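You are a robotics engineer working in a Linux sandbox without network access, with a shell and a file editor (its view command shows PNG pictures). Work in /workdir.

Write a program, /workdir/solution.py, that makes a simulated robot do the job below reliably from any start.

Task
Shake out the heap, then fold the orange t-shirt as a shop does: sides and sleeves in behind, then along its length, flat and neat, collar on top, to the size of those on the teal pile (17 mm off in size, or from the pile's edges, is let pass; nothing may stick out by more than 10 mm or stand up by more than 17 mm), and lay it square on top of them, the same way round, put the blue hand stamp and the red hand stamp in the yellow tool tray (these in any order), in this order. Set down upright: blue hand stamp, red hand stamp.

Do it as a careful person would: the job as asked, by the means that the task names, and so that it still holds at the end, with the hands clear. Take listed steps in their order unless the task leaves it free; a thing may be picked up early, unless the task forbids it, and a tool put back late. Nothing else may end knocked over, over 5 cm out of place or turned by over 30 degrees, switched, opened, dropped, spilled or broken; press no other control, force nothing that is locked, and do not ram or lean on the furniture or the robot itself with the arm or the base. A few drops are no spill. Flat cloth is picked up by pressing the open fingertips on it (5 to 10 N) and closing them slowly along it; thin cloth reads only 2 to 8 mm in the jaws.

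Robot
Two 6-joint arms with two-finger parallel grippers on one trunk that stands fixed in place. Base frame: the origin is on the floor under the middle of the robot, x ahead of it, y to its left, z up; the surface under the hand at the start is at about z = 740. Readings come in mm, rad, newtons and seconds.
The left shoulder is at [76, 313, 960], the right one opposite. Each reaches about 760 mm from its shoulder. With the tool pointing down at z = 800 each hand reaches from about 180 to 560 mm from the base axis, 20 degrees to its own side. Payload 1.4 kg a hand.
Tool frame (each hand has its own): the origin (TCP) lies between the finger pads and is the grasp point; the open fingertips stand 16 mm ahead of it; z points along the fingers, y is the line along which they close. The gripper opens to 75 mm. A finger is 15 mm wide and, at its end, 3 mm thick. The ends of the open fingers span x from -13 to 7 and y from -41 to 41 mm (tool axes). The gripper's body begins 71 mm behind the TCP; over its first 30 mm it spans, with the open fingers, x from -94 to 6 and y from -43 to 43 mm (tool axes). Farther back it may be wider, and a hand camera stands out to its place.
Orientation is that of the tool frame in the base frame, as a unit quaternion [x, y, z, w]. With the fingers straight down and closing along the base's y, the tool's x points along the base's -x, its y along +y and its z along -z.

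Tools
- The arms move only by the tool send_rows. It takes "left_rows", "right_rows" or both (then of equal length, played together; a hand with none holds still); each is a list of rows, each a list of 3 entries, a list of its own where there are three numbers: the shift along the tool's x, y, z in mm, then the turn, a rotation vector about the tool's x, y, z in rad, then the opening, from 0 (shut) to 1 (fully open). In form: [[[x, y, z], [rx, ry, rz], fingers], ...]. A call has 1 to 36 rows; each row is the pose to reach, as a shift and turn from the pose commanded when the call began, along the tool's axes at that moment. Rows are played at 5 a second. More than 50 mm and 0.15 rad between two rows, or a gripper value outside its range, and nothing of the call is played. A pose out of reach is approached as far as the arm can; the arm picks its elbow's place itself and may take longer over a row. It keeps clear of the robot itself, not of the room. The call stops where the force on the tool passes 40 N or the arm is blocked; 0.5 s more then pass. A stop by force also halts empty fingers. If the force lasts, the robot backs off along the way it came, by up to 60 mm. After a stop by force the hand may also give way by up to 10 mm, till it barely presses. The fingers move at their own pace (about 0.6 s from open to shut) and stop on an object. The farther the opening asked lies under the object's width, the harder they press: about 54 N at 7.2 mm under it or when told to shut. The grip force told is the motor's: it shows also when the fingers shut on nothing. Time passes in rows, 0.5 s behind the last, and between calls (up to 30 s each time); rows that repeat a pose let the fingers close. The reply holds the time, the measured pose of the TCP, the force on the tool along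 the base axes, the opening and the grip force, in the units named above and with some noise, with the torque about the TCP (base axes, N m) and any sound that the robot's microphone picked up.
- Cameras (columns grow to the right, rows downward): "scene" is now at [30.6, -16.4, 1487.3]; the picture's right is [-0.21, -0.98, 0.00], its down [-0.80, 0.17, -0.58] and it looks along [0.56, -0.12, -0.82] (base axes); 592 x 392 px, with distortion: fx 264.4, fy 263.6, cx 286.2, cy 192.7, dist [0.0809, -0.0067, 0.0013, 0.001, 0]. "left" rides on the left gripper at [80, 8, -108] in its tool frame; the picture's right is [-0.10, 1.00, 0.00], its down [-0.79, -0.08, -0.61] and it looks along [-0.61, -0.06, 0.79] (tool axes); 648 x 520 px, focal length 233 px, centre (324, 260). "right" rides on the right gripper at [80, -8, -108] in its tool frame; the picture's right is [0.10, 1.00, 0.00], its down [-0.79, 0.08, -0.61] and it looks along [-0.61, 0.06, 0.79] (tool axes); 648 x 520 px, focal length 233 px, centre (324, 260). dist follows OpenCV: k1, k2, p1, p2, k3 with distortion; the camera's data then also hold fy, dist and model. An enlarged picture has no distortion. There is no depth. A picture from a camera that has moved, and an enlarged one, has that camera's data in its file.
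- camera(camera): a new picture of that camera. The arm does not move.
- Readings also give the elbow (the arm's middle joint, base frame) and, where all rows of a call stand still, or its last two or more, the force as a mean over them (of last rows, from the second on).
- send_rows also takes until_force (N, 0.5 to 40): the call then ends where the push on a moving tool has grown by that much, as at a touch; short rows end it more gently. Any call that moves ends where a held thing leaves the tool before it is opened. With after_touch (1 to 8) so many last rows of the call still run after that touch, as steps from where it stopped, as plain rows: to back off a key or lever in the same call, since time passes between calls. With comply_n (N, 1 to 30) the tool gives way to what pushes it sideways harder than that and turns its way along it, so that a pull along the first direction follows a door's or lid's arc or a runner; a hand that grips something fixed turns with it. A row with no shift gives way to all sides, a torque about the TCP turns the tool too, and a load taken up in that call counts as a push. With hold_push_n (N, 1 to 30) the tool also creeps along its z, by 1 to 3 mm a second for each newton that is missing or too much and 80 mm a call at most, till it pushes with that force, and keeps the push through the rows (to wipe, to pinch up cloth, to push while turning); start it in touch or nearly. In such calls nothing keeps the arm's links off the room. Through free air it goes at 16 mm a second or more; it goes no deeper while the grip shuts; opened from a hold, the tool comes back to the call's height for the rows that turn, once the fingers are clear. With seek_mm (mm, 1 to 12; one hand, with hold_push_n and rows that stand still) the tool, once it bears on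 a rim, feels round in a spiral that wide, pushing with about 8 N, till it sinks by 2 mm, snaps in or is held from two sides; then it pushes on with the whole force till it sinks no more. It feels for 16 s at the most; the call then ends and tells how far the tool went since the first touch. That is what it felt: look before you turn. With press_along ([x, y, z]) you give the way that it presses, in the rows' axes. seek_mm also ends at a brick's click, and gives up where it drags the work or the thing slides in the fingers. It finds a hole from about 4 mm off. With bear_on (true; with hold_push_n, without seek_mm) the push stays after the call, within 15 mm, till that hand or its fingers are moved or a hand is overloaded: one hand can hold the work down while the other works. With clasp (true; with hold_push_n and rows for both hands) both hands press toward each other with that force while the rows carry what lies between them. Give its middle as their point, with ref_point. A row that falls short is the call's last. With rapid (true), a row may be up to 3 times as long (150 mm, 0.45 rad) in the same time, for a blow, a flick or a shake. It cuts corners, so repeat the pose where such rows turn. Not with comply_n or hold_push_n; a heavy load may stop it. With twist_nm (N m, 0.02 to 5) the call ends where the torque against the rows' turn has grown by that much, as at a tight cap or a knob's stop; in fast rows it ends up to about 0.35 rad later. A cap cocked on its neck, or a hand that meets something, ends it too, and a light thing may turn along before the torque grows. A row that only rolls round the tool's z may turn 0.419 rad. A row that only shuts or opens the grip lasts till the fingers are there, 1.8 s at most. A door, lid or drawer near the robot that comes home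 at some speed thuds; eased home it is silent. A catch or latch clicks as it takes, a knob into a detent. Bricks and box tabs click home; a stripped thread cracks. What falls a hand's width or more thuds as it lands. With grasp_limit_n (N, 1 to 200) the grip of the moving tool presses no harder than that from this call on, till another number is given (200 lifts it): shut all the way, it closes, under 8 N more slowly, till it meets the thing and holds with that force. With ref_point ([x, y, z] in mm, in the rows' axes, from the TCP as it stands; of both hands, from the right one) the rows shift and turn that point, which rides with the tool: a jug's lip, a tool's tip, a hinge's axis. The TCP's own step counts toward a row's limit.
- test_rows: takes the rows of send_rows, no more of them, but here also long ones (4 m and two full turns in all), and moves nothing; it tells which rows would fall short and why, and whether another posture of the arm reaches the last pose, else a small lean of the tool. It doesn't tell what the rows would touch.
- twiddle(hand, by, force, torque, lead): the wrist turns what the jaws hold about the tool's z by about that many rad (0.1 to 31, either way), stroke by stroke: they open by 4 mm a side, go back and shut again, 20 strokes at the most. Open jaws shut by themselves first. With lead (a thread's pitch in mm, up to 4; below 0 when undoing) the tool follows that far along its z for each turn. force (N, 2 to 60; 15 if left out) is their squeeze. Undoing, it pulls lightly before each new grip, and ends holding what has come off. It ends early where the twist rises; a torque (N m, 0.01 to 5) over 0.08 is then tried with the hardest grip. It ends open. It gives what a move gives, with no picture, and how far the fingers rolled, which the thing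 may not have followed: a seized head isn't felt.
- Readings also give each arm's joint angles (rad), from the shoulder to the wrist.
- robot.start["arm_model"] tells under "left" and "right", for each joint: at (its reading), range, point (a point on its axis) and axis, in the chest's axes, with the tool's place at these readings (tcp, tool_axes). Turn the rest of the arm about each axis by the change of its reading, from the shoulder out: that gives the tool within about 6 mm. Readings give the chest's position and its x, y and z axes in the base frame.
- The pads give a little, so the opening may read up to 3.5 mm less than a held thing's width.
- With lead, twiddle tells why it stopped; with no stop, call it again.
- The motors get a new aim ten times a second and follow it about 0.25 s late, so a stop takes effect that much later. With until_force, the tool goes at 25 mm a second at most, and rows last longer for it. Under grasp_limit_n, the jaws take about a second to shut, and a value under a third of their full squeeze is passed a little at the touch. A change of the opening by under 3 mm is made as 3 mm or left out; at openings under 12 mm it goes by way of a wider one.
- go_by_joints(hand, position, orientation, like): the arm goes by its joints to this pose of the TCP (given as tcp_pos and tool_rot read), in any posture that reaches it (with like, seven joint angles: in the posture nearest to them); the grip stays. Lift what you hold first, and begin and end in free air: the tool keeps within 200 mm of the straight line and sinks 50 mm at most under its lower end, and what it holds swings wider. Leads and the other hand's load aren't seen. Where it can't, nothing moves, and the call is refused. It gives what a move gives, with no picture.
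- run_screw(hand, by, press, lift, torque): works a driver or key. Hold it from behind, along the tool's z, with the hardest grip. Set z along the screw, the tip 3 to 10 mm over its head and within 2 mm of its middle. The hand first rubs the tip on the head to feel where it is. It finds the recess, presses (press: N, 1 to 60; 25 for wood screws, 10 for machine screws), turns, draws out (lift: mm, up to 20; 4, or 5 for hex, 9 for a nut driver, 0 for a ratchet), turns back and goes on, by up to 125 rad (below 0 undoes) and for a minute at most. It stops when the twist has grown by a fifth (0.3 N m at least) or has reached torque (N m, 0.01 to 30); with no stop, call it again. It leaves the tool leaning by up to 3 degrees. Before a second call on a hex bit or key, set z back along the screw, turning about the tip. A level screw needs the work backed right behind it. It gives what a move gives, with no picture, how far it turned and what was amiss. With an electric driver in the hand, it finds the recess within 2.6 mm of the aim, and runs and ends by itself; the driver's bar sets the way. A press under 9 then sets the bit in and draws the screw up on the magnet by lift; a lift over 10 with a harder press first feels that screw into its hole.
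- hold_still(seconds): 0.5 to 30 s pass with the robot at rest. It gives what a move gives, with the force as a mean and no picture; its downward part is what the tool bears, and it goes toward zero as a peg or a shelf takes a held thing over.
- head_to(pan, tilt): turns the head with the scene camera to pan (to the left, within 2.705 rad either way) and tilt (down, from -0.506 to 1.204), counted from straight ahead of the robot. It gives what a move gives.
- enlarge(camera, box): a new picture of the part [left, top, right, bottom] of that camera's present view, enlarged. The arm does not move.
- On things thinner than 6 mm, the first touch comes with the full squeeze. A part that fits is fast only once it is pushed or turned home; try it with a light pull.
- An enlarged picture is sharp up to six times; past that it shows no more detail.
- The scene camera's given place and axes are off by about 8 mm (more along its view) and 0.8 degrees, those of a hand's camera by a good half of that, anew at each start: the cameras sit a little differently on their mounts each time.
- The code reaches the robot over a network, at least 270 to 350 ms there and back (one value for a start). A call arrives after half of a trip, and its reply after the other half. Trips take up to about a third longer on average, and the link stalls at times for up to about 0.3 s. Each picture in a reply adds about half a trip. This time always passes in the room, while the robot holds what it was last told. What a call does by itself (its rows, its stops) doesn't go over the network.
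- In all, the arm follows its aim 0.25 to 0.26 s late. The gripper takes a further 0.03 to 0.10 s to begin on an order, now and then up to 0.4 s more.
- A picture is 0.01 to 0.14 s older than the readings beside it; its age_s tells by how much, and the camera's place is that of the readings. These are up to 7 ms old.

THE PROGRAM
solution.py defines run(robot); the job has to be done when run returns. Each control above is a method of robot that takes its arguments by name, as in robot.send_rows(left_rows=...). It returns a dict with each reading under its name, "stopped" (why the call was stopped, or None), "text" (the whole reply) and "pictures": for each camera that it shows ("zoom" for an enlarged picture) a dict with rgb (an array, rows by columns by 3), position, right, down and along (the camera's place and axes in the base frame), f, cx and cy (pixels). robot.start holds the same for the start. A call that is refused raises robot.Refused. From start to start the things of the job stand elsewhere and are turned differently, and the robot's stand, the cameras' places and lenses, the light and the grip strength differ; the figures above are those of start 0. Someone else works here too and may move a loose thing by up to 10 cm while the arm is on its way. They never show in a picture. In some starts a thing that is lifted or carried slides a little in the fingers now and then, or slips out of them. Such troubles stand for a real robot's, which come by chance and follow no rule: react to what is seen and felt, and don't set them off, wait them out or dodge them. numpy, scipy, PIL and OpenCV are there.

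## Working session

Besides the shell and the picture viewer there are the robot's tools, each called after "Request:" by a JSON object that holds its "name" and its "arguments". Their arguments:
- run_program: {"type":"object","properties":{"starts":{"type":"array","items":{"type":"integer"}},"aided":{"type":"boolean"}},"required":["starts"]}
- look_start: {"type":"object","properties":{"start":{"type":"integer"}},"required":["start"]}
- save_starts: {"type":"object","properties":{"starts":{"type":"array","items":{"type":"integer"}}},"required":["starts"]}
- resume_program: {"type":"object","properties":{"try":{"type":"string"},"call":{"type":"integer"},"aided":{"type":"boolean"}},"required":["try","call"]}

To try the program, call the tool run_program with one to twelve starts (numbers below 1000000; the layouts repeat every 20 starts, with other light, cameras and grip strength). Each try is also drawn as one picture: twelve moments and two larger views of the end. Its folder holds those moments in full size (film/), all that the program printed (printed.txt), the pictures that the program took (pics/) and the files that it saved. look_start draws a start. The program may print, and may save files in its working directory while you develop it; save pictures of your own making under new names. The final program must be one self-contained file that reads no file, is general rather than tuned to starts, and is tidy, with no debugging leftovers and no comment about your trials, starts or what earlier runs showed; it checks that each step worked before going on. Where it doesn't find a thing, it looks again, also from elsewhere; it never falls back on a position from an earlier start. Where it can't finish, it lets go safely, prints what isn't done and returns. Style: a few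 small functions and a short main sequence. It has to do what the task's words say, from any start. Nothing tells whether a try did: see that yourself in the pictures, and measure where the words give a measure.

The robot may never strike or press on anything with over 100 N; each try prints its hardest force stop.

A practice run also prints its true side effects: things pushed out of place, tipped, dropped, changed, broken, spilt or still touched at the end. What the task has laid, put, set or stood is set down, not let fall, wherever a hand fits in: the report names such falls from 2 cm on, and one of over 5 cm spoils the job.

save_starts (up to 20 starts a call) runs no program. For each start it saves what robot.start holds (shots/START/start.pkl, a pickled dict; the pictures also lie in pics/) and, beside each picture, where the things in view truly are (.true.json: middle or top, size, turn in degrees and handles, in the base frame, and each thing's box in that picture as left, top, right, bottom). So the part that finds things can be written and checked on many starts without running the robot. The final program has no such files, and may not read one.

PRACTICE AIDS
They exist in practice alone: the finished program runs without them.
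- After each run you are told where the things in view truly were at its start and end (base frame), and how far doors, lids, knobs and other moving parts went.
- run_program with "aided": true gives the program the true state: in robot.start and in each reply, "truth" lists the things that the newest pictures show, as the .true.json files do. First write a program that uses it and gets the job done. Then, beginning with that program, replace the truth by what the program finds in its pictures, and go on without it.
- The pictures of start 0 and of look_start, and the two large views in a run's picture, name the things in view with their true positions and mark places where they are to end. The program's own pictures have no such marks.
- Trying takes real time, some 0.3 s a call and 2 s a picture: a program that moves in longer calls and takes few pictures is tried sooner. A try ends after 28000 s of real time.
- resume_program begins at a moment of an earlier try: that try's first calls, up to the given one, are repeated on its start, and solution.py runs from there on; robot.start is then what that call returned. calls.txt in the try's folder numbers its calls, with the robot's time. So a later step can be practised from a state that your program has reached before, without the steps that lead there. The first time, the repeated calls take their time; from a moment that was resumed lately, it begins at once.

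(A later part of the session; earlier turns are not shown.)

View /workdir/tmp/s.png

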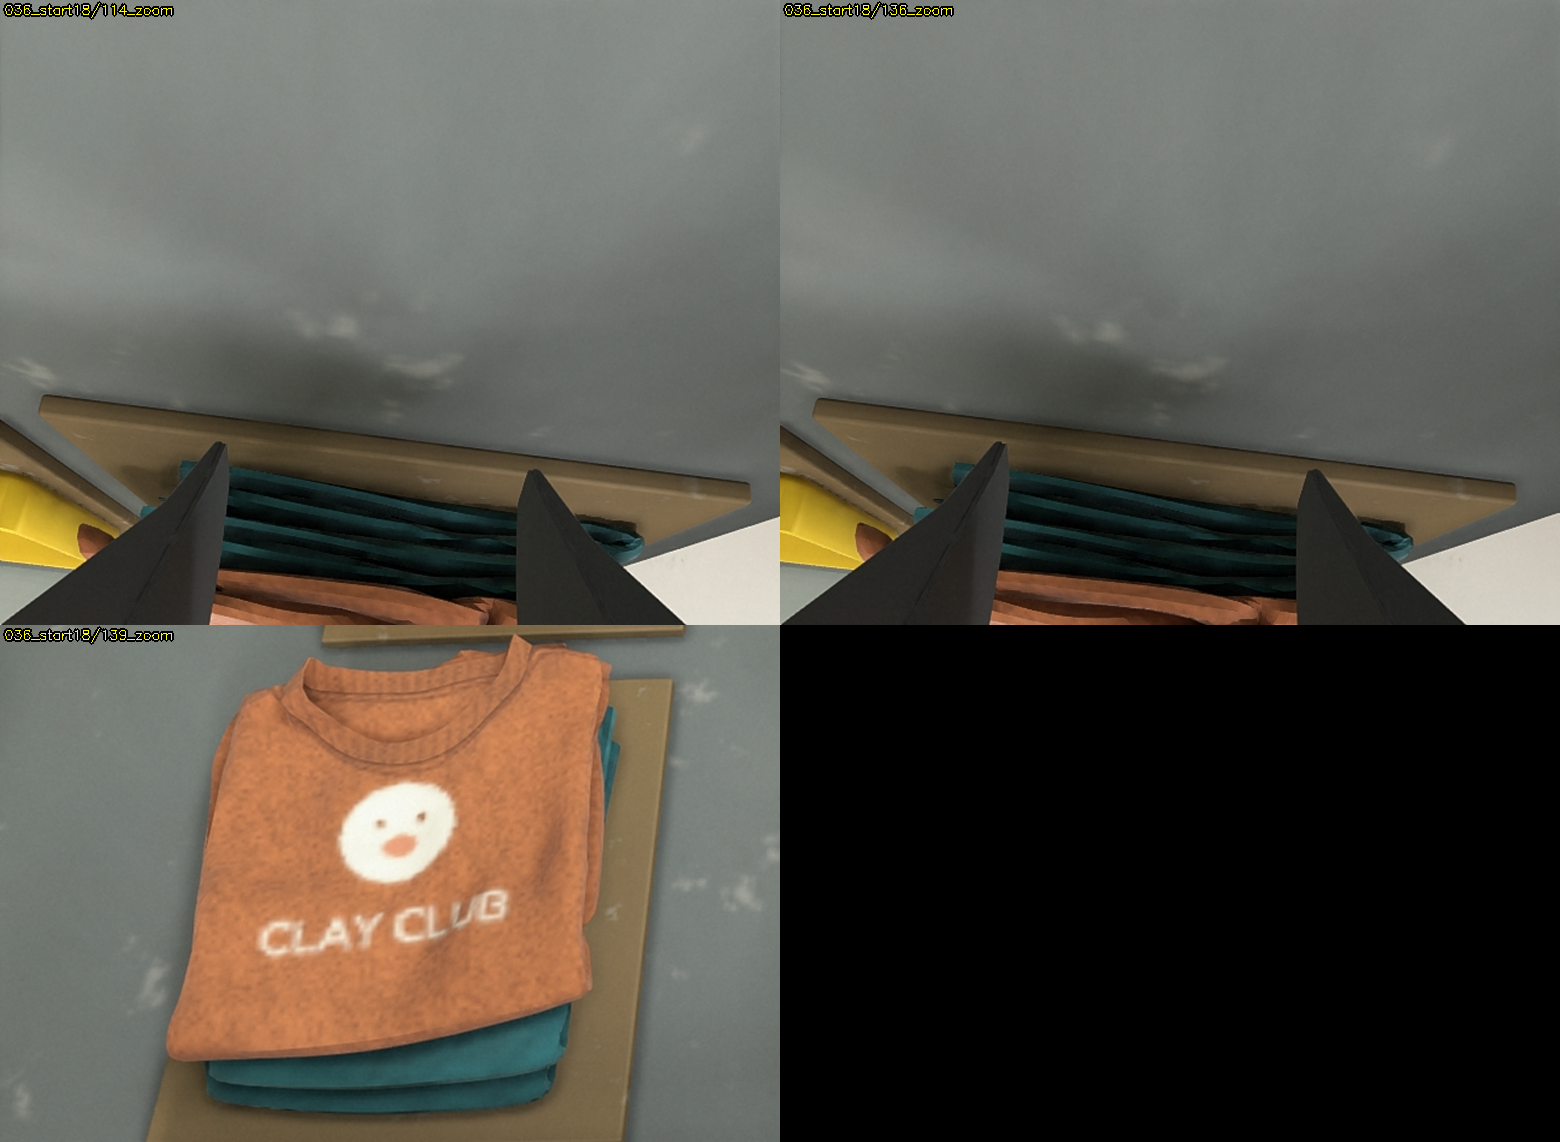

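```bash
cd /workdir; ls; ls exp tmp runs; cat exp/lib6.py
```

```text
exp
pics
runs
shots
solution.py
start0
tmp
exp:
kin.py
lib0.py
lib1.py
lib2.py
lib3.py
lib4.py
lib5.py
lib6.py

runs:
002_start1
003_start0
004_start0
004_start1
004_start12
004_start9
005_start0
005_start1
005_start10
005_start11
005_start13
005_start2
005_start3
005_start4
005_start5
005_start6
005_start7
005_start8
006_start10
007_start1
008_start10
009_start10
010_start10
011_start0
011_start1
011_start12
011_start15
011_start18
011_start2
011_start3
011_start4
011_start5
011_start6
011_start7
011_start9
012_start1
013_start0
013_start1
013_start12
013_start15
013_start18
013_start2
013_start3
013_start9
014_start18
015_start18
016_start18
017_start18
018_start18
019_start18
020_start18
021_start18
022_start18
023_start18
024_start18
025_start18
026_start18
027_start18
028_start18
029_start18
030_start18
031_start18
032_start18
033_start18
034_start18
035_start18
036_start18

tmp:
batch.sh
crop.py
d1.py
d2.py
d3.py
dry.py
fitarm.py
fitplate.py
geo.py
hc.py
last.sh
m.py
o.png
s.png
sheet.py
sheet0.png
sheet1.png
import time, pickle, builtins
_f=[]
def print(*a):
    _f.append(' '.join(str(x) for x in a))
IDS={(-0.211, 0.956): 0, (0.01, 1.068): 1, (-0.028, 1.075): 2, (-0.047, 1.068): 3, (-0.017, 1.005): 4, (-0.058, 1.014): 5, (-0.12, 0.981): 6, (-0.124, 1.077): 7, (0.026, 1.114): 8, (0.003, 1.066): 9, (-0.021, 1.049): 10, (-0.105, 1.086): 11, (0.028, 1.187): 12, (0.131, 1.072): 13, (0.028, 1.077): 14, (-0.206, 1.157): 15, (-0.01, 1.075): 16, (-0.141, 1.052): 17, (-0.127, 1.201): 18, (-0.077, 1.075): 19}
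import numpy as np, cv2
np.set_printoptions(precision=1,suppress=True,linewidth=200)
from scipy import ndimage
from scipy.spatial.transform import Rotation as Rot
BASE={'left':np.array([60.,300.,960.]),'right':np.array([60.,-300.,960.])}
SIDE={'left':1,'right':-1}; OTHER={'left':'right','right':'left'}
TABLE=740.0; TIP=np.array([-2.,0,16])
def A(*v): return np.array(v,float)
def unit(v): return np.asarray(v,float)/np.linalg.norm(v)
def margin(hand,tip,r):
    x,y,z=r.as_matrix().T
    w=np.asarray(tip,float)-42*x-182.4*z-BASE[hand]
    q=np.arctan2(w[1],w[0]); best=-9
    for q1 in (q, q-np.sign(q)*np.pi):
        out=np.array([np.cos(q1),np.sin(q1),0]); side=np.array([-out[1],out[0],0])
        q6=np.arcsin(np.clip(z@side,-1,1))
        lean=np.arctan2(z@out,-z[2])
        a=w@out-20-73.7*np.sin(lean); b=w[2]+73.7*np.cos(lean)
        d=np.hypot(a,b); L1,L2=264.0,252.2
        q4=np.pi+0.24-np.arccos(np.clip((L1*L1+L2*L2-d*d)/(2*L1*L2),-1,1))
        q2=np.arctan2(a,b)-np.arccos(np.clip((L1*L1+d*d-L2*L2)/(2*L1*d),-1,1))
        q5=np.pi-lean-q2-q4
        y0=side-z*(z@side)
        q7=np.arctan2(y0@x*-1,y0@y)
        best=max(best,min((514-d)/200,1.536-abs(q5),1.536-abs(q6),2.06-abs(q7),q2+1.536,2.06-q2,2.0-abs(q1),3.054-q4))
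    return best
def tilt(v): return Rot.from_rotvec([v[1],-v[0],0])
def down(yaw=0.0,lean=(0,0)): return tilt(lean)*Rot.from_euler('z',yaw)*Rot.from_euler('y',np.pi)
def outward(h,p): return unit(np.asarray(p,float)[:2]-BASE[h][:2])
def heading(h,p): d=outward(h,p); return np.arctan2(d[1],d[0])
def reach(h,p,r,m=0.04):
    u=outward(h,p); best=(-9,r)
    for l in np.arange(0,1.9,0.02):
        q=tilt(l*u)*r; k=margin(h,p,q)
        if k>m: return q
        if k>best[0]: best=(k,q)
    return best[1]
def closing(h,p,out,lean=(0,0)):
    hd=heading(h,p); return down(hd+(np.arctan2(out[1],out[0])-hd)%np.pi-np.pi/2,lean)
class Bot:
    def __init__(s, robot):
        s.r = robot; s.last = robot.start; s.log = []; s.truth=robot.start.get('truth'); s.tipfix={h:np.zeros(3) for h in SIDE}; s.off=np.zeros(2)
        if 'left_tcp_pos' not in s.last: s.last=robot.hold_still(seconds=0.5)
        s.cmd = {h: s.pose(h) for h in SIDE}; s.want={h:s.cmd[h][1] for h in SIDE}
        s.grip = {h:(75.0 if s.last[h+'_finger_gap']>72 else 0.0 if s.last[h+'_finger_force']>10 else s.last[h+'_finger_gap']) for h in SIDE}
    def pose(s,h):
        r=Rot.from_quat(s.last[h+'_tool_rot']); return A(*s.last[h+'_tcp_pos'])+r.apply(TIP),r
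    def err(s,h): return s.pose(h)[0]-s.cmd[h][0]
    def gap(s,h): return s.last[h+'_finger_gap']
    def call(s, name, **k):
        t=time.time()
        o = getattr(s.r, name)(**k)
        if 'left_tcp_pos' in o: s.last = o
        if o.get('truth'): s.truth=o['truth']
        s.log.append((name, o))
        if name not in('camera','enlarge'): print(f'[{len(s.log)}] {name} real {time.time()-t:.1f}s t={o.get("time")}', [l[:200] for l in o['text'].split('\n') if not l.startswith(('left_','right_','time','chest','head pan','right joints','left joints','taken','stops so'))] or '')
        return o
    def shirt(s):
        t=[t for t in s.truth if 'orange' in t['name']]
        if t: s._shirt=t[0]
        return s._shirt
    def show(s, h):
        o=s.last; p,r=s.cmd[h]
        print('   ',h,'cmd',p.round(0),'z',r.apply([0,0,1]).round(1),'err',s.err(h),'F',A(*o.get(h+'_mean force',o[h+'_wrist_force'])),'gap',o[h+'_finger_gap'],o[h+'_finger_force'])
    def go(s, *legs, **opts):
        """legs: dicts with left/right=(tip,rot,gap mm) and step, n"""
        hands=[h for h in SIDE if any(h in l for l in legs)]; k=3 if opts.get('rapid') else 1
        cur={h:(s.cmd[h][0],s.want[h],s.grip[h]) for h in hands}; rows=[{h:(*s.cmd[h],s.grip[h]) for h in hands}]
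        def between(a,b,t): return (a[0]+(b[0]-a[0])*t,a[1]*Rot.from_rotvec((a[1].inv()*b[1]).as_rotvec()*t),b[2])
        def count(a,b,step): return max(int(np.ceil(max(np.linalg.norm(a[h][0]-b[h][0])/step,(a[h][1].inv()*b[h][1]).magnitude()/(0.145*k),1e-6))) for h in hands)
        for leg in legs:
            to={h:tuple(c if v is None else (np.array(v,float) if i==0 else v) for i,(c,v) in enumerate(zip(cur[h],leg.get(h,(None,)*3)))) for h in hands}
            n=max(leg.get('n',1),count(cur,to,leg.get('step',46)))
            for i in range(1,n+1):
                row={h:between(cur[h],to[h],i/n) for h in hands}
                row={h:(p,reach(h,p,r),g) for h,(p,r,g) in row.items()}
                a=rows[-1]; m=count(a,row,47*k)
                rows+=[{h:between(a[h],row[h],j/m) for h in hands} for j in range(1,m+1)]
            cur=to
        for h in hands: s.want[h]=cur[h][1]
        for a in range(1,len(rows),36):
            args={}
            for h in hands:
                p0,r0=s.cmd[h]; t0=p0-r0.apply(TIP)
                args[h+'_rows']=[[r0.inv().apply(p-r.apply(TIP)-t0).tolist(),(r0.inv()*r).as_rotvec().tolist(),g/75] for p,r,g in (row[h] for row in rows[a:a+36])]
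                p,r,g=rows[a:a+36][-1][h]; s.cmd[h]=(p,r); s.grip[h]=g
            o=s.call('send_rows',**args,**opts)
            if 'out of reach' in o['text']: raise RuntimeError('short')
            if o['stopped']:
                for h in hands: s.cmd[h]=s.pose(h); s.want[h]=s.cmd[h][1]
                break
            o['cmd']={h:(s.cmd[h][0],s.cmd[h][1].as_quat()) for h in SIDE}
        for h in hands: s.show(h)
        return o
    def save(s):
        pickle.dump(s.log,open('log.pkl','wb')); open('log.txt','w').write('\n'.join(_f)+'\n')
def pr(b):
    t=b.shirt(); print('   truth',str(t['own_corners']).replace('.0',''),t['neck'],t['lies_open'],t['top_z'])
def run(robot):
    b=Bot(robot); b.id=IDS.get(tuple(b.last['head pan, tilt']),-1)
    try: main(b)
    except Exception:
        import traceback; print(traceback.format_exc())
    finally: b.save()
def aside(h): 
    p=A(305,SIDE[h]*400,965); return (p,down(heading(h,p),0.3*outward(h,p)),75)
def cam(b,*c):
    for k in c: b.call('camera',camera=k)
def P(p=None,r=None,g=None): return (p,r,g)
def project(p, P):
    d=np.asarray(P,float)-p['position']
    z=np.maximum(d@p['along'],1e-3); x=d@p['right']/z; y=d@p['down']/z
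    if p.get('dist') is not None:
        k1,k2,p1,p2,k3=p['dist']; r=x*x+y*y; g=1+k1*r+k2*r*r+k3*r**3
        x,y=x*g+2*p1*x*y+p2*(r+2*x*x), y*g+p1*(r+2*y*y)+2*p2*x*y
    return np.stack([p['cx']+p['f']*x,p['cy']+p.get('fy',p['f'])*y],-1)
def ray(p,u,v):
    return p['along']+p['right']*(u-p['cx'])/p['f']+p['down']*(v-p['cy'])/p.get('fy',p['f'])
def chroma(rgb):
    l=np.log(cv2.GaussianBlur(rgb.astype(np.float32),(0,0),0.8)+4)
    c=np.stack([l[...,0]-l[...,1],l[...,1]-l[...,2]],-1)
    grey=c[(np.abs(c).max(-1)<0.22)&(l[...,1]>4.0)]
    return c-np.median(grey,0)
def orange(rgb):
    a,b=np.moveaxis(chroma(rgb),-1,0)
    return (a>0.25)&(a>b*1.0)&(a<0.9)&(b>0.03)
class View:
    """top view: row i is x0+i*s, column j is y0+j*s"""
    def __init__(v,p,x0,x1,y0,y1,z,s=2.0):
        v.o=A(x0,y0); v.s=s
        X,Y=np.meshgrid(np.arange(x0,x1,s),np.arange(y0,y1,s),indexing='ij')
        v.uv=project(p,np.stack([X,Y,np.full_like(X,z)],-1)).astype(np.float32); v.p=p
        v.rgb=v.warp(p['rgb']); v.seen=v.warp(np.ones(p['rgb'].shape[:2],np.float32))>0.99
    def warp(v,im): return cv2.remap(im,v.uv[...,0],v.uv[...,1],cv2.INTER_LINEAR)
    def xy(v,ij): return v.o+np.asarray(ij)*v.s
    def ij(v,xy): return (np.asarray(xy)[...,:2]-v.o)/v.s
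    def draw(v,name,pts=(),lines=(),k=1.5):
        im=cv2.resize(v.rgb[::-1,::-1,::-1],None,fx=k,fy=k,interpolation=cv2.INTER_CUBIC); H,W=v.rgb.shape[:2]
        def px(q): i,j=v.ij(q); return (int((W-0.5-j)*k),int((H-0.5-i)*k))
        for l in lines: cv2.polylines(im,[np.array([px(q) for q in l])],False,(255,255,0),1)
        for q in pts: cv2.circle(im,px(q),3,(255,0,0),-1)
        cv2.imwrite(name,im)
def largest(m):
    n,lab,st,_=cv2.connectedComponentsWithStats(m.astype(np.uint8))
    return lab==1+st[1:,4].argmax() if n>1 else m
def zoom(b,x0=190,x1=760,y0=-400,y1=260):
    if not hasattr(b,'scene'): b.scene=b.call('camera',camera='scene')['pictures']['scene']
    uv=project(b.scene,[(x,y,TABLE) for x in (x0,x1) for y in (y0,y1)])
    box=[int(v) for v in (*np.maximum(uv.min(0),0),*np.minimum(uv.max(0),(591,391)))]
    return b.call('enlarge',camera='scene',box=box)['pictures']['zoom']
def see(b,z=743,name=None):
    p=zoom(b); v=View(p,170,780,-420,300,z)
    m=largest(cv2.morphologyEx((v.warp(orange(p['rgb']).astype(np.float32))>0.5).astype(np.uint8),cv2.MORPH_OPEN,np.ones((2,2))))
    v.cloth=m; v.mask=ndimage.binary_fill_holes(m); b.view=v
    c=max(cv2.findContours(v.mask.astype(np.uint8),cv2.RETR_EXTERNAL,cv2.CHAIN_APPROX_NONE)[0],key=len)[:,0,::-1]
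    v.outline=v.xy(c); print('   area',v.mask.sum()*4)
    if b.truth: pr(b)
    v.draw(f'see{len(b.log):03d}.png')
    return v
def fit_tips(b,h,p,o):
    """camera shift that puts the fingertips where they are seen"""
    R=Rot.from_quat(o[h+'_tool_rot']); T=A(*o[h+'_tcp_pos']); g=o[h+'_finger_gap']/2
    grey=cv2.GaussianBlur(p['rgb'].max(-1).astype(np.float32),(0,0),0.8); out=[]
    for sg in (-1,1):
        tip=T+R.apply([4,sg*(g+1),16]); uv=project(p,tip); u,v=np.round(uv).astype(int)
        w=grey[v-25:v+45,u-25:u+26]; thr=(np.percentile(w,8)+np.percentile(w,75))/2
        n,lab=cv2.connectedComponents((w<thr).astype(np.uint8))
        ids=lab[-1][lab[-1]>0]
        if len(ids)==0: continue
        ii,jj=np.nonzero(lab==np.bincount(ids).argmax()); top=ii.min()
        out.append((A(u-25+jj[ii<=top+2].mean(),v-25+top)-uv)*((tip-p['position'])@p['along'])/p['f'])
    d=np.mean(out,0); print('   tips',h,out)
    return R.inv().apply(-(d[0]*p['right']+d[1]*p['down']))
def calibrate(b):
    for h in SIDE:
        b.tipfix[h]=fit_tips(b,h,b.call('camera',camera=h)['pictures'][h],b.last)
def hand_pic(b,h):
    p=dict(b.call('camera',camera=h)['pictures'][h])
    p['position']=p['position']+Rot.from_quat(b.last[h+'_tool_rot']).apply(b.tipfix[h]); return p
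def register(b,h,xy,z=743,reach=36,half=70):
    """shift from the scene's top view to the hand's, around xy"""
    p=hand_pic(b,h); v=b.view; c=np.round((xy+b.off)/2)*2; r=half+reach
    w=View(p,c[0]-r,c[0]+r,c[1]-r,c[1]+r,z)
    m=w.warp(orange(p['rgb']).astype(np.float32))
    u,vv=w.uv[...,0],w.uv[...,1]; gap=b.last[h+'_finger_gap']
    known=w.seen&((vv<212)|((np.abs(u-324)>gap*0.85+25+(vv-212)*1.0)&(vv<340)))
    sign=((2*m-1)*known).astype(np.float32)
    c0=np.round(v.ij(xy)).astype(int); n=half//2
    big=np.pad(v.cloth.astype(np.float32),n)[c0[0]:c0[0]+2*n,c0[1]:c0[1]+2*n]
    g=np.exp(-((np.arange(2*n)-n)/(n*0.7))**2); t=((2*big-1)*np.outer(g,g)).astype(np.float32)
    sc=cv2.matchTemplate(sign,t,cv2.TM_CCORR); nm=cv2.matchTemplate(known.astype(np.float32),np.abs(t),cv2.TM_CCORR)
    I,J=np.meshgrid(*[np.arange(k) for k in sc.shape],indexing='ij'); sh=np.stack([I,J],-1)*2.0-reach
    miss=(nm-sc)/2/np.maximum(nm,0.3*np.abs(t).sum())
    cost=miss+(sh**2).sum(-1)*1.5e-5+(nm<0.3*np.abs(t).sum()); k=np.unravel_index(cost.argmin(),cost.shape)
    shift=c+sh[k]-v.xy(c0); print('   register',h,shift,'miss %.3f'%miss[k])
    w.draw(f'reg{len(b.log):03d}.png',[xy+shift],[v.outline+shift],k=2)
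    return shift

def extreme(v,near,d,r=60):
    o=v.outline[np.linalg.norm(v.outline-np.asarray(near)[:2],axis=1)<r]; s=o@d
    return o[s>s.max()-2].mean(0)
def drop(r,gap): return -min(r.apply([x,y,0])[2] for x in (-5,6) for y in (-gap/2,gap/2))
def grab(b,T,gap=36,press=14,z=741,dbg=False):
    R={h:closing(h,xy,d) for h,(xy,d) in T.items()}
    Z={h:z+drop(reach(h,A(*T[h][0],z),R[h]),gap) for h in T}
    b.go({h:P(A(*T[h][0],Z[h]+90),R[h],gap) for h in T},{h:P(A(*T[h][0],Z[h]+10)) for h in T},{'n':1})
    E={h:b.err(h)[:2]*0.8 for h in T}
    b.go({**{h:P(A(*(T[h][0]-E[h]),Z[h]-press)) for h in T},'n':2},{'n':1})
    if dbg: cam(b,*T)
    b.go({h:P(g=0) for h in T},{'n':1})
    if dbg: cam(b,*T)
    return R
def flip(b,h,xy,out,to,top,lean=0.5,end=8,gap=36):
    R=grab(b,{h:(xy,out)},gap=gap,dbg=True)
    d=unit(to-xy); legs=[]
    for a in np.radians([30,60,90,120,150,180]):
        q=xy+(to-xy)*(1-np.cos(a))/2; z=743+top*np.sin(a)+end*a/np.pi
        legs.append({h:P(A(*q,z),tilt(-d*lean*a/np.pi)*R[h]),'step':35})
    b.go(*legs,{'n':1}); cam(b,h)
    p,r=b.cmd[h]
    b.go({h:P(g=26)},{h:P(p+[*(d*25),25]),'n':2},{h:P(p+[*(d*25),110],R[h])})
PARTS=np.array([(80,0,-108,16),(6,54,-69,0),(6,-54,-69,0),(-94,43,-71,0),(-94,-43,-71,0),(-44,0,-130,30),(-44,0,-166,30),(0,0,16,0)],float)
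def plate_clear(tip,r):
    q=np.asarray(tip)+r.apply(PARTS[:,:3]-TIP)
    return (np.maximum(q[:,0]-175,q[:,2]-853)-PARTS[:,3]).min()
def level(r,dz=0.0):
    """rolls the tool about its z till the fingertips stand level"""
    x,y,z=r.as_matrix().T
    if abs(y[2])<0.06: return r
    for a in sorted(np.arange(-1.6,1.6,0.03),key=abs):
        q=r*Rot.from_rotvec([0,0,a])
        if abs(q.apply([0,1,0])[2])<0.06: return q
def pinch_rot(h,xy,out,z=741):
    a0=np.arctan2(out[1],out[0]); p=A(*xy,z); hd=heading(h,p); u=outward(h,p)
    for da in sorted(np.arange(-1.6,1.6,0.05),key=abs):
        yaw=hd+(a0+da-hd)%np.pi-np.pi/2
        r=reach(h,p,down(yaw),0.08)
        if abs(r.apply([0,1,0])[2])<0.07 and min(plate_clear(p+[0,0,dz],r) for dz in (-15,40))>6: return down(yaw)
    print('   !! no pinch rot',h,xy); return down(hd)
def grab(b,T,gap=36,press=14,z=741,dbg=False):
    R={h:pinch_rot(h,xy,d) for h,(xy,d) in T.items()}
    Z={h:z+drop(reach(h,A(*T[h][0],z),R[h]),gap) for h in T}
    b.go({h:P(A(*T[h][0],Z[h]+110),R[h],gap) for h in T},{h:P(A(*T[h][0],Z[h]+10)) for h in T},{'n':1})
    E={h:b.err(h)[:2]*0.8 for h in T}
    b.go({**{h:P(A(*(T[h][0]-E[h]),Z[h]-press)) for h in T},'n':2},{'n':1})
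    if dbg: cam(b,*T)
    b.go({h:P(g=0) for h in T},{'n':1})
    return R
def pair(x,y,w,z,turn=0.0,yaw=0.0,**k):
    e=A(-np.sin(turn),np.cos(turn),0)
    return {**{h:P(A(x,y,z)+SIDE[h]*w/2*e,None if yaw is None else down(turn/2-SIDE[h]*yaw)) for h in SIDE},**k}
def up(b,dz,hands=SIDE): return {h:P(b.cmd[h][0]+[0,0,dz]) for h in hands}
def let_go(b,away=(0,0),hands=SIDE):
    b.go({h:P(g=40) for h in hands},{**{h:P(b.cmd[h][0]+[*away,40]) for h in hands},'n':2},{h:P(b.cmd[h][0]+[*away,130]) for h in hands},{h:aside(h) for h in hands})
RAD=A(65,78,60,25,30)
def skel(hand,tip,r):
    x,y,z=r.as_matrix().T
    w6=np.asarray(tip,float)-42*x-182.4*z; w=w6-BASE[hand]
    out=np.append(unit(w[:2]),0); lean=np.arctan2(z@out,-z[2])
    w5=w6-73.7*(np.sin(lean)*out-[0,0,np.cos(lean)]); s=BASE[hand]+20*out
    a,b=(w5-s)@out,(w5-s)[2]; d=np.hypot(a,b)
    q2=np.arctan2(a,b)-np.arccos(np.clip((264**2+d*d-252.2**2)/(2*264*d),-1,1))
    e=s+264*(np.sin(q2)*out+[0,0,np.cos(q2)]); f=tip-42*x-95*z
    S=np.array([(e,w5),(w5,w6),(w6,f),(f,tip-25*z),(tip+82*x-124*z,tip+30*x-110*z)])
    return S[:,:1]+(S[:,1:]-S[:,:1])*np.linspace(0,1,8)[:,None]
def arms_clear(L,R):
    a,c=skel('left',*L[:2]),skel('right',*R[:2])
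    return (np.linalg.norm(a[:,None,:,None]-c[None,:,None,:],axis=-1).min((2,3))-RAD[:,None]-RAD).min()
def pinch_options(h,xy,out,side=0.0,z=741):
    """(cost, wanted rotation, real rotation); side: lean toward -out"""
    a0=np.arctan2(out[1],out[0]); p=A(*xy,z); hd=heading(h,p); u=outward(h,p); O=[]
    for da in np.arange(-1.5,1.51,0.1):
        yaw=hd+(a0+da-hd)%np.pi-np.pi/2; f=A(np.cos(yaw),np.sin(yaw)); o=A(np.cos(a0+da),np.sin(a0+da))
        for l in (0,0.25,0.5,0.7):
            w=down(yaw,l*f-side*o); r=reach(h,p,w,0.08); y=r.apply([0,1,0])
            if margin(h,p,r)>0.07 and abs(-y[2]*np.sign(y[:2]@o)-side)<0.07 and min(plate_clear(p+[0,0,dz],r) for dz in (-15,40))>6 and r.apply([82,0,-124])[2]>32:
                O.append((abs(da)+0.3*l,w,r))
    return sorted(O,key=lambda o:o[0])[:14]
def pinch_rots(T,side=0.0):
    O={h:pinch_options(h,xy,d,side) for h,(xy,d) in T.items()}
    if len(T)==1: return {h:O[h][0][1] for h in T}
    best=min(((l[0]+r[0]+0.05*max(0,15-arms_clear((A(*T['left'][0],745),l[2]),(A(*T['right'][0],745),r[2]))),i,j) for i,l in enumerate(O['left']) for j,r in enumerate(O['right'])))
    print('   pinch cost',round(best[0],2))
    return {'left':O['left'][best[1]][1],'right':O['right'][best[2]][1]}
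def stiff(h,p): return 70000/((np.asarray(p)[:2]-BASE[h][:2])**2).sum()
def grab(b,T,gap=36,z=741,dbg=False,side=0.0,force=5.0,lift=45):
    R=pinch_rots(T,side)
    Z={h:z+drop(reach(h,A(*T[h][0],z),R[h]),gap) for h in T}
    b.go({h:P(A(*T[h][0],Z[h]+110),R[h],gap) for h in T},{h:P(A(*T[h][0],Z[h]+10)) for h in T},{'n':1})
    E={h:b.err(h)[:2]*0.8+outward(h,T[h][0])*(2+0.075*max(0,np.linalg.norm(T[h][0]-BASE[h][:2])-480)) for h in T}
    b.go({**{h:P(A(*(T[h][0]-E[h]),Z[h]-min(28,2+force/stiff(h,T[h][0])))) for h in T},'n':2},{'n':2})
    for k in range(2):
        F={h:b.last.get(h+'_mean force',b.last[h+'_wrist_force'])[2] for h in T}
        more={h:P(b.cmd[h][0]-[0,0,min(12,(force-F[h])/stiff(h,T[h][0]))]) for h in T if F[h]<force-1.8}
        if not more: break
        b.go(more,{'n':2})
    if dbg: cam(b,*T)
    b.go({h:P(g=0) for h in T},{'n':1})
    if lift: b.go({**{h:P(A(*T[h][0],Z[h]+lift)) for h in T},'n':2})
    return R
def stretch(b,x,y,z,w,most):
    while w<most:
        w+=30; b.go(pair(x,y,w,z,yaw=None),{'n':1})
        lag=b.err('right')[1]-b.err('left')[1]
        if lag>17: return w-lag+10
    return w

def flip(b,h,xy,out,to,top,lean=0.5,end=8,gap=36):
    R=grab(b,{h:(xy,out)},gap=gap,lift=0)
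    d=unit(to-xy); legs=[]
    for a in np.radians([30,60,90,120,150,180]):
        q=xy+(to-xy)*(1-np.cos(a))/2; z=743+top*np.sin(a)+end*a/np.pi+(8 if a<1.6 else 0)
        legs.append({h:P(A(*q,z),tilt(-d*lean*a/np.pi)*R[h]),'step':35})
    b.go(*legs,{'n':1})
    p,r=b.cmd[h]
    b.go({h:P(g=26)},{h:P(p+[*(d*15),30]),'n':2},{h:P(p+[*(d*15),110],R[h])})
def top(b,h,x,y,z=960):
    b.go({h:P(A(x,y,z),down(0),75)},{'n':1}); cam(b,h)
OFF=A(8,13)
def edges(v,x0,x1):
    o=v.outline+OFF; s=o[(o[:,0]>x0)&(o[:,0]<x1)]; m=s[:,1].mean()
    return np.median(s[s[:,1]>m,1]),np.median(s[s[:,1]<m,1])
def ends(v,y0,y1):
    o=v.outline+OFF; s=o[(o[:,1]>y0)&(o[:,1]<y1)]; m=s[:,0].mean()
    return np.median(s[s[:,0]>m,0]),np.median(s[s[:,0]<m,0])
def flip(b,h,xy,out,to,top,lean=0.5,end=8,gap=26,stroke=30):
    R=grab(b,{h:(xy,out)},gap=gap,lift=0)
    d=unit(to-xy); legs=[]
    for a in np.radians([30,60,90,120,150,180]):
        q=xy+(to-xy)*(1-np.cos(a))/2; z=743+top*np.sin(a)+end*a/np.pi+(8 if a<1.6 else 0)
        legs.append({h:P(A(*q,z),tilt(-d*lean*a/np.pi)*R[h]),'step':35})
    b.go(*legs,{'n':1})
    p,r=b.cmd[h]
    b.go({h:P(g=28)},{h:P(p+[*(d*stroke),6]),'n':3},{h:P(p+[*(d*stroke),110],R[h])})
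def start_aside(b):
    for h in SIDE: b.want[h]=aside(h)[1]
def unlift(p,xy,z0,z1):
    c=p['position']; return c[:2]+(xy-c[:2])*(c[2]-z1)/(c[2]-z0)
def strip(v,O,e,z=751):
    n=A(-e[1],e[0]); o=unlift(v.p,v.outline,743,z)+OFF-O; return o@e,o@n
def width(U,V,u0,u1):
    s=V[(U>u0)&(U<u1)]; m=(s.max()+s.min())/2; return np.median(s[s>m]),np.median(s[s<m])
def length(U,V,v0,v1):
    s=U[(V>v0)&(V<v1)]; m=(s.max()+s.min())/2; return np.median(s[s>m]),np.median(s[s<m])
def grab(b,T,gap=36,z=741,dbg=False,side=0.0,force=5.0,lift=45,R=None):
    R=R or pinch_rots(T,side)
    Z={h:z+drop(reach(h,A(*T[h][0],z),R[h]),gap) for h in T}
    b.go({h:P(A(*T[h][0],Z[h]+110),R[h],gap) for h in T},{h:P(A(*T[h][0],Z[h]+22)) for h in T},{'n':1})
    if dbg: cam(b,*T)
    E={h:b.err(h)[:2]*0.8+outward(h,T[h][0])*(2+0.075*max(0,np.linalg.norm(T[h][0]-BASE[h][:2])-480)) for h in T}
    b.go({**{h:P(A(*(T[h][0]-E[h]),Z[h]-min(28,2+force/stiff(h,T[h][0])))) for h in T},'n':2},{'n':2})
    for k in range(2):
        F={h:b.last.get(h+'_mean force',b.last[h+'_wrist_force'])[2] for h in T}
        more={h:P(b.cmd[h][0]-[0,0,min(12,(force-F[h])/stiff(h,T[h][0]))]) for h in T if F[h]<force-1.8}
        if not more: break
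        b.go(more,{'n':2})
    if dbg: cam(b,*T)
    b.go({h:P(g=0) for h in T},{'n':1})
    if dbg: cam(b,*T)
    if lift: b.go({**{h:P(A(*T[h][0],Z[h]+lift)) for h in T},'n':2})
    return R
HO={'left':A(0,-8),'right':A(0,0)}
def fold18(b,target=68,hw=60,pull=(8,8)):
    start_aside(b); tn=0.09; O=A(229,-52); e=A(np.cos(tn),np.sin(tn)); n=A(-e[1],e[0])
    S0={'left':(421,73),'right':(420,-58)}
    T={h:(O+u*e+w*n+HO[h],SIDE[h]*n+0.9*e) for h,(u,w) in S0.items()}
    Q=grab(b,T,gap=54,lift=0,z=742,side=0.08)
    legs=[]; m=9
    def rot(h,k,l): y=tn-SIDE[h]*(0.75+1.55*k); return down(y,l*A(np.cos(y),np.sin(y)))
    for u,z,k in ((.03,780,0),(.15,810,0),(.5,815,0),(.72,800,0),(.85,790,.5),(.95,780,.9),(1,768,1)):
        legs.append({h:P(A(*(T[h][0]+(O+target*e+m*n+SIDE[h]*hw*n+HO[h]-T[h][0])*u+SIDE[h]*n*(pull[0]+pull[1]*min(1,2*k))),z),rot(h,k,0.55)) for h in SIDE})
    b.go(*legs,{'n':1})
    b.go({h:P(g=28) for h in SIDE},{**{h:P(b.cmd[h][0]+[-12,SIDE[h]*4,8]) for h in SIDE},'n':3},{h:P(b.cmd[h][0]+[0,SIDE[h]*8,60]) for h in SIDE},{h:P(b.cmd[h][0]+[30,SIDE[h]*26,160],rot(h,0.5,0.4)) for h in SIDE},{h:aside(h) for h in SIDE}); v=see(b,z=743)
    U,V=strip(v,O,e,755); L,R=width(U,V,70,120); F,N=length(U,V,(L+R)/2-55,(L+R)/2+55); print(L,R,F,N,U.min())
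    return O,e,n,tn,L,R,F,U.min()
def scoop(b,T,R,gap=54,slide=14,z=741,force=4,dbg=True):
    Z={h:z+drop(reach(h,A(*T[h][0],z),R[h]),gap) for h in T}; S={h:T[h][0]+slide*unit(T[h][1]) for h in T}
    b.go({h:P(A(*S[h],Z[h]+110),R[h],gap) for h in T},{h:P(A(*S[h],Z[h]+22)) for h in T},{'n':1})
    E={h:b.err(h)[:2]*0.8 for h in T}
    b.go({**{h:P(A(*(S[h]-E[h]),Z[h]-(4+force/stiff(h,T[h][0])))) for h in T},'n':2},{'n':2})
    if dbg: cam(b,*T)
    z0={h:b.cmd[h][0][2] for h in T}; dz={h:Z[h]-z-drop(R[h],0) for h in T}
    b.go({**{h:P(A(*(T[h][0]-E[h]),z0[h])) for h in T},'n':2},*[{h:P(A(*(T[h][0]-E[h]),z0[h]-dz[h]*k),g=gap*(1-k)) for h in T} for k in (.2,.4,.6)],{'n':1})
    if dbg: cam(b,*T)
    b.go({h:P(g=0) for h in T},{'n':1})
    if dbg: cam(b,*T)
def pinch(b,T,R,gap=64,z=744,force=3,dbg=True):
    Z={h:z+drop(reach(h,A(*T[h][0],z),R[h]),gap) for h in T}
    b.go({h:P(A(*T[h][0],Z[h]+110),R[h],gap) for h in T},{h:P(A(*T[h][0],Z[h]+25)) for h in T},{'n':1})
    E={h:b.err(h)*[.8,.8,1] for h in T}
    b.go({h:P(A(*T[h][0],Z[h]+10)-E[h]) for h in T},{'n':1})
    for h in T:
        z0=b.pose(h)[0][2]; d=b.cmd[h][1].inv().apply([0,0,-1]).tolist()
        o=b.go({h:P(),'n':9},hold_push_n=force,press_along=d); print(o['text'].replace('\n',' | ')[:90])
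        if dbg: cam(b,h)
        b.go(*[{h:P(g=gap*k)} for k in (.85,.7,.55,.4,.25,0)],{'n':2},hold_push_n=force,press_along=d)
        if dbg: cam(b,h)
        b.cmd[h]=(b.cmd[h][0]+[0,0,b.pose(h)[0][2]-z0-4],b.cmd[h][1])
def transfer(b,O,e,n,tn,gap=38,tl=0.18,v=72,land=393):
    N=A(*b.shirt()['neck'][:2]); O=N-18*e
    u0=(v-50)*0.69-1+gap/2
    T={h:(O+u0*e+SIDE[h]*v*n+HO[h],-e) for h in SIDE}
    def rot(h,s,turn=tn,l=0.5): y=turn-SIDE[h]*1.57; return down(y,l*A(np.cos(y),np.sin(y))+s*A(np.cos(turn),np.sin(turn)))
    pinch(b,T,{h:rot(h,tl) for h in SIDE},gap=gap); W=2*v+14
    def at(x,y,z,s,yl=1.57,turn=0.05,**kw):
        l={h:P(A(x-SIDE[h]*W/2*np.sin(turn),y+SIDE[h]*W/2,z)+[*HO[h],0],rot(h,s,turn)) for h in SIDE}
        l['left']=P(l['left'][0],down(turn-yl,(s,-0.45))); return {**l,**kw}
    c=O+u0*e
    b.go(at(c[0]+10,c[1],790,0.3,turn=tn),at(c[0]+40,c[1],830,.3,turn=tn),at(c[0]+70,c[1],890,.2,turn=tn),at(c[0]+130,c[1],970,.1),at(c[0]+130,c[1],1040,0),{'n':1}); zoom(b); pr(b)
    b.go(at(320,314,1030,0,1.2,step=35),at(225,314,1010,0,0.8,step=25),at(212,314,975,0,.8,step=25),{'n':1}); cam(b,'left'); pr(b)
    b.go(at(240,314,958,0,.9,step=25),at(310,314,897,-.2,1.2,step=25),at(land-16,314,830,-.5,1.5,step=25),at(land,314,800,-.6,1.57,step=25),{'n':1}); zoom(b,190,480,170,470); cam(b,'left','right')
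    b.go({h:P(g=26) for h in SIDE},{**{h:P(b.cmd[h][0]+[45,0,0]) for h in SIDE},'n':4},{h:P(b.cmd[h][0]+[50,SIDE[h]*26,140]) for h in SIDE},{'right':aside('right'),'left':P(A(300,520,1000),down(0.3))})
    zoom(b,190,480,170,470); pr(b); print(b.shirt()); top(b,'left',360,314,980)
```

```bash
cd /workdir; diff runs/013_start18/solution.py exp/lib5.py | head -5; grep -n "^def main" -A200 runs/013_start18/solution.py
```

```text
151c151
< def zoom(b,x0=190,x1=720,y0=-400,y1=260):
---
> def zoom(b,x0=190,x1=760,y0=-400,y1=260):
291c291
325:def main(b):
326-    i=b.id; yc=-110 if i==4 else -80
327-    b.call('head_to',pan=0,tilt=1.05)
328-    t=b.shirt(); C=np.array(t['own_corners'])[2:,:2]; mid=A(*t['centre'][:2]); swap=C[0,1]>C[1,1]; C=C[np.argsort(-C[:,1])]
329-    T={h:(c-10*unit(c-mid),unit(c-mid)) for h,c in zip(SIDE,C)}
330-    b.go({'right':P(A(260,-330,960))})
331-    grab(b,T,dbg=True)
332-    b.go(up(b,60),pair(400,yc,340,1170,yaw=0.3))
333-    W=stretch(b,400,yc,1170,340,460)
334-    shake(b,400,yc,W,1170,1+i%2); pr(b); zoom(b)
335-    b.go(pair(620,yc,W,1130,yaw=None),pair(560,yc,W,1040,yaw=None),pair(330,yc,W,830,yaw=None),pair(270,yc,W,770,yaw=0.7))
336-    let_go(b); see(b)
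337-    grab(b,hem(b),dbg=True)
338-    W=265
339-    if swap:
340-        b.go(pair(430,-130,W,1050,yaw=0.2))
341-        def at(y,z,turn):
342-            l=pair(410,y,W,z,turn=turn,yaw=0.3); l['left']=P(l['left'][0],down(0,(0,-0.5))); return l
343-        b.go(at(-170,1000,0.9),at(-150,880,1.35),at(-60,790,1.57),at(-30,765,1.57))
344-        b.go({h:P(g=40) for h in SIDE},{**up(b,40),'n':2},up(b,120),{h:aside(h) for h in SIDE}); see(b)
345-        grab(b,hem(b,True),dbg=True)
346-        b.go(up(b,60),pair(400,0,W,1000,turn=-0.8,yaw=0.3))
347-    yc+=40
348-    b.go(pair(330,yc,240,1250,yaw=0.2))
349-    W=stretch(b,330,yc,1250,240,300)
350-    shake(b,330,yc,W,1250,1+i%2); pr(b); zoom(b)
351-    k={9:0,12:1,15:2,18:3}.get(i,i%4)
352-    if k==0: b.go(pair(230,yc,W,1240,yaw=None),{'n':2},pair(300,yc,W,1150,yaw=None),pair(680,yc,W,790,yaw=None),pair(700,yc,W,765,yaw=None))
353-    if k==1: b.go(pair(230,yc,W,1230,yaw=None),{'n':3},pair(340,yc,W,1150,yaw=None,step=140),pair(660,yc,W,830,yaw=None,step=120),pair(700,yc,W,765,yaw=None),rapid=True)
354-    if k==2: b.go(pair(230,yc,W,1240,yaw=None),{'n':2},pair(230,yc,W,1140,yaw=None),pair(600,yc,W,800,yaw=None),pair(700,yc,W,765,yaw=None))
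355-    if k==3: b.go(pair(400,yc,W,1240,yaw=None),{'n':2},pair(220,yc,W,1200,yaw=None,step=100),pair(360,yc,W,1060,yaw=None,step=110),pair(660,yc,W,810,yaw=None,step=110),pair(700,yc,W,765,yaw=None),rapid=True)
356-    let_go(b,(15,0)); see(b)
```

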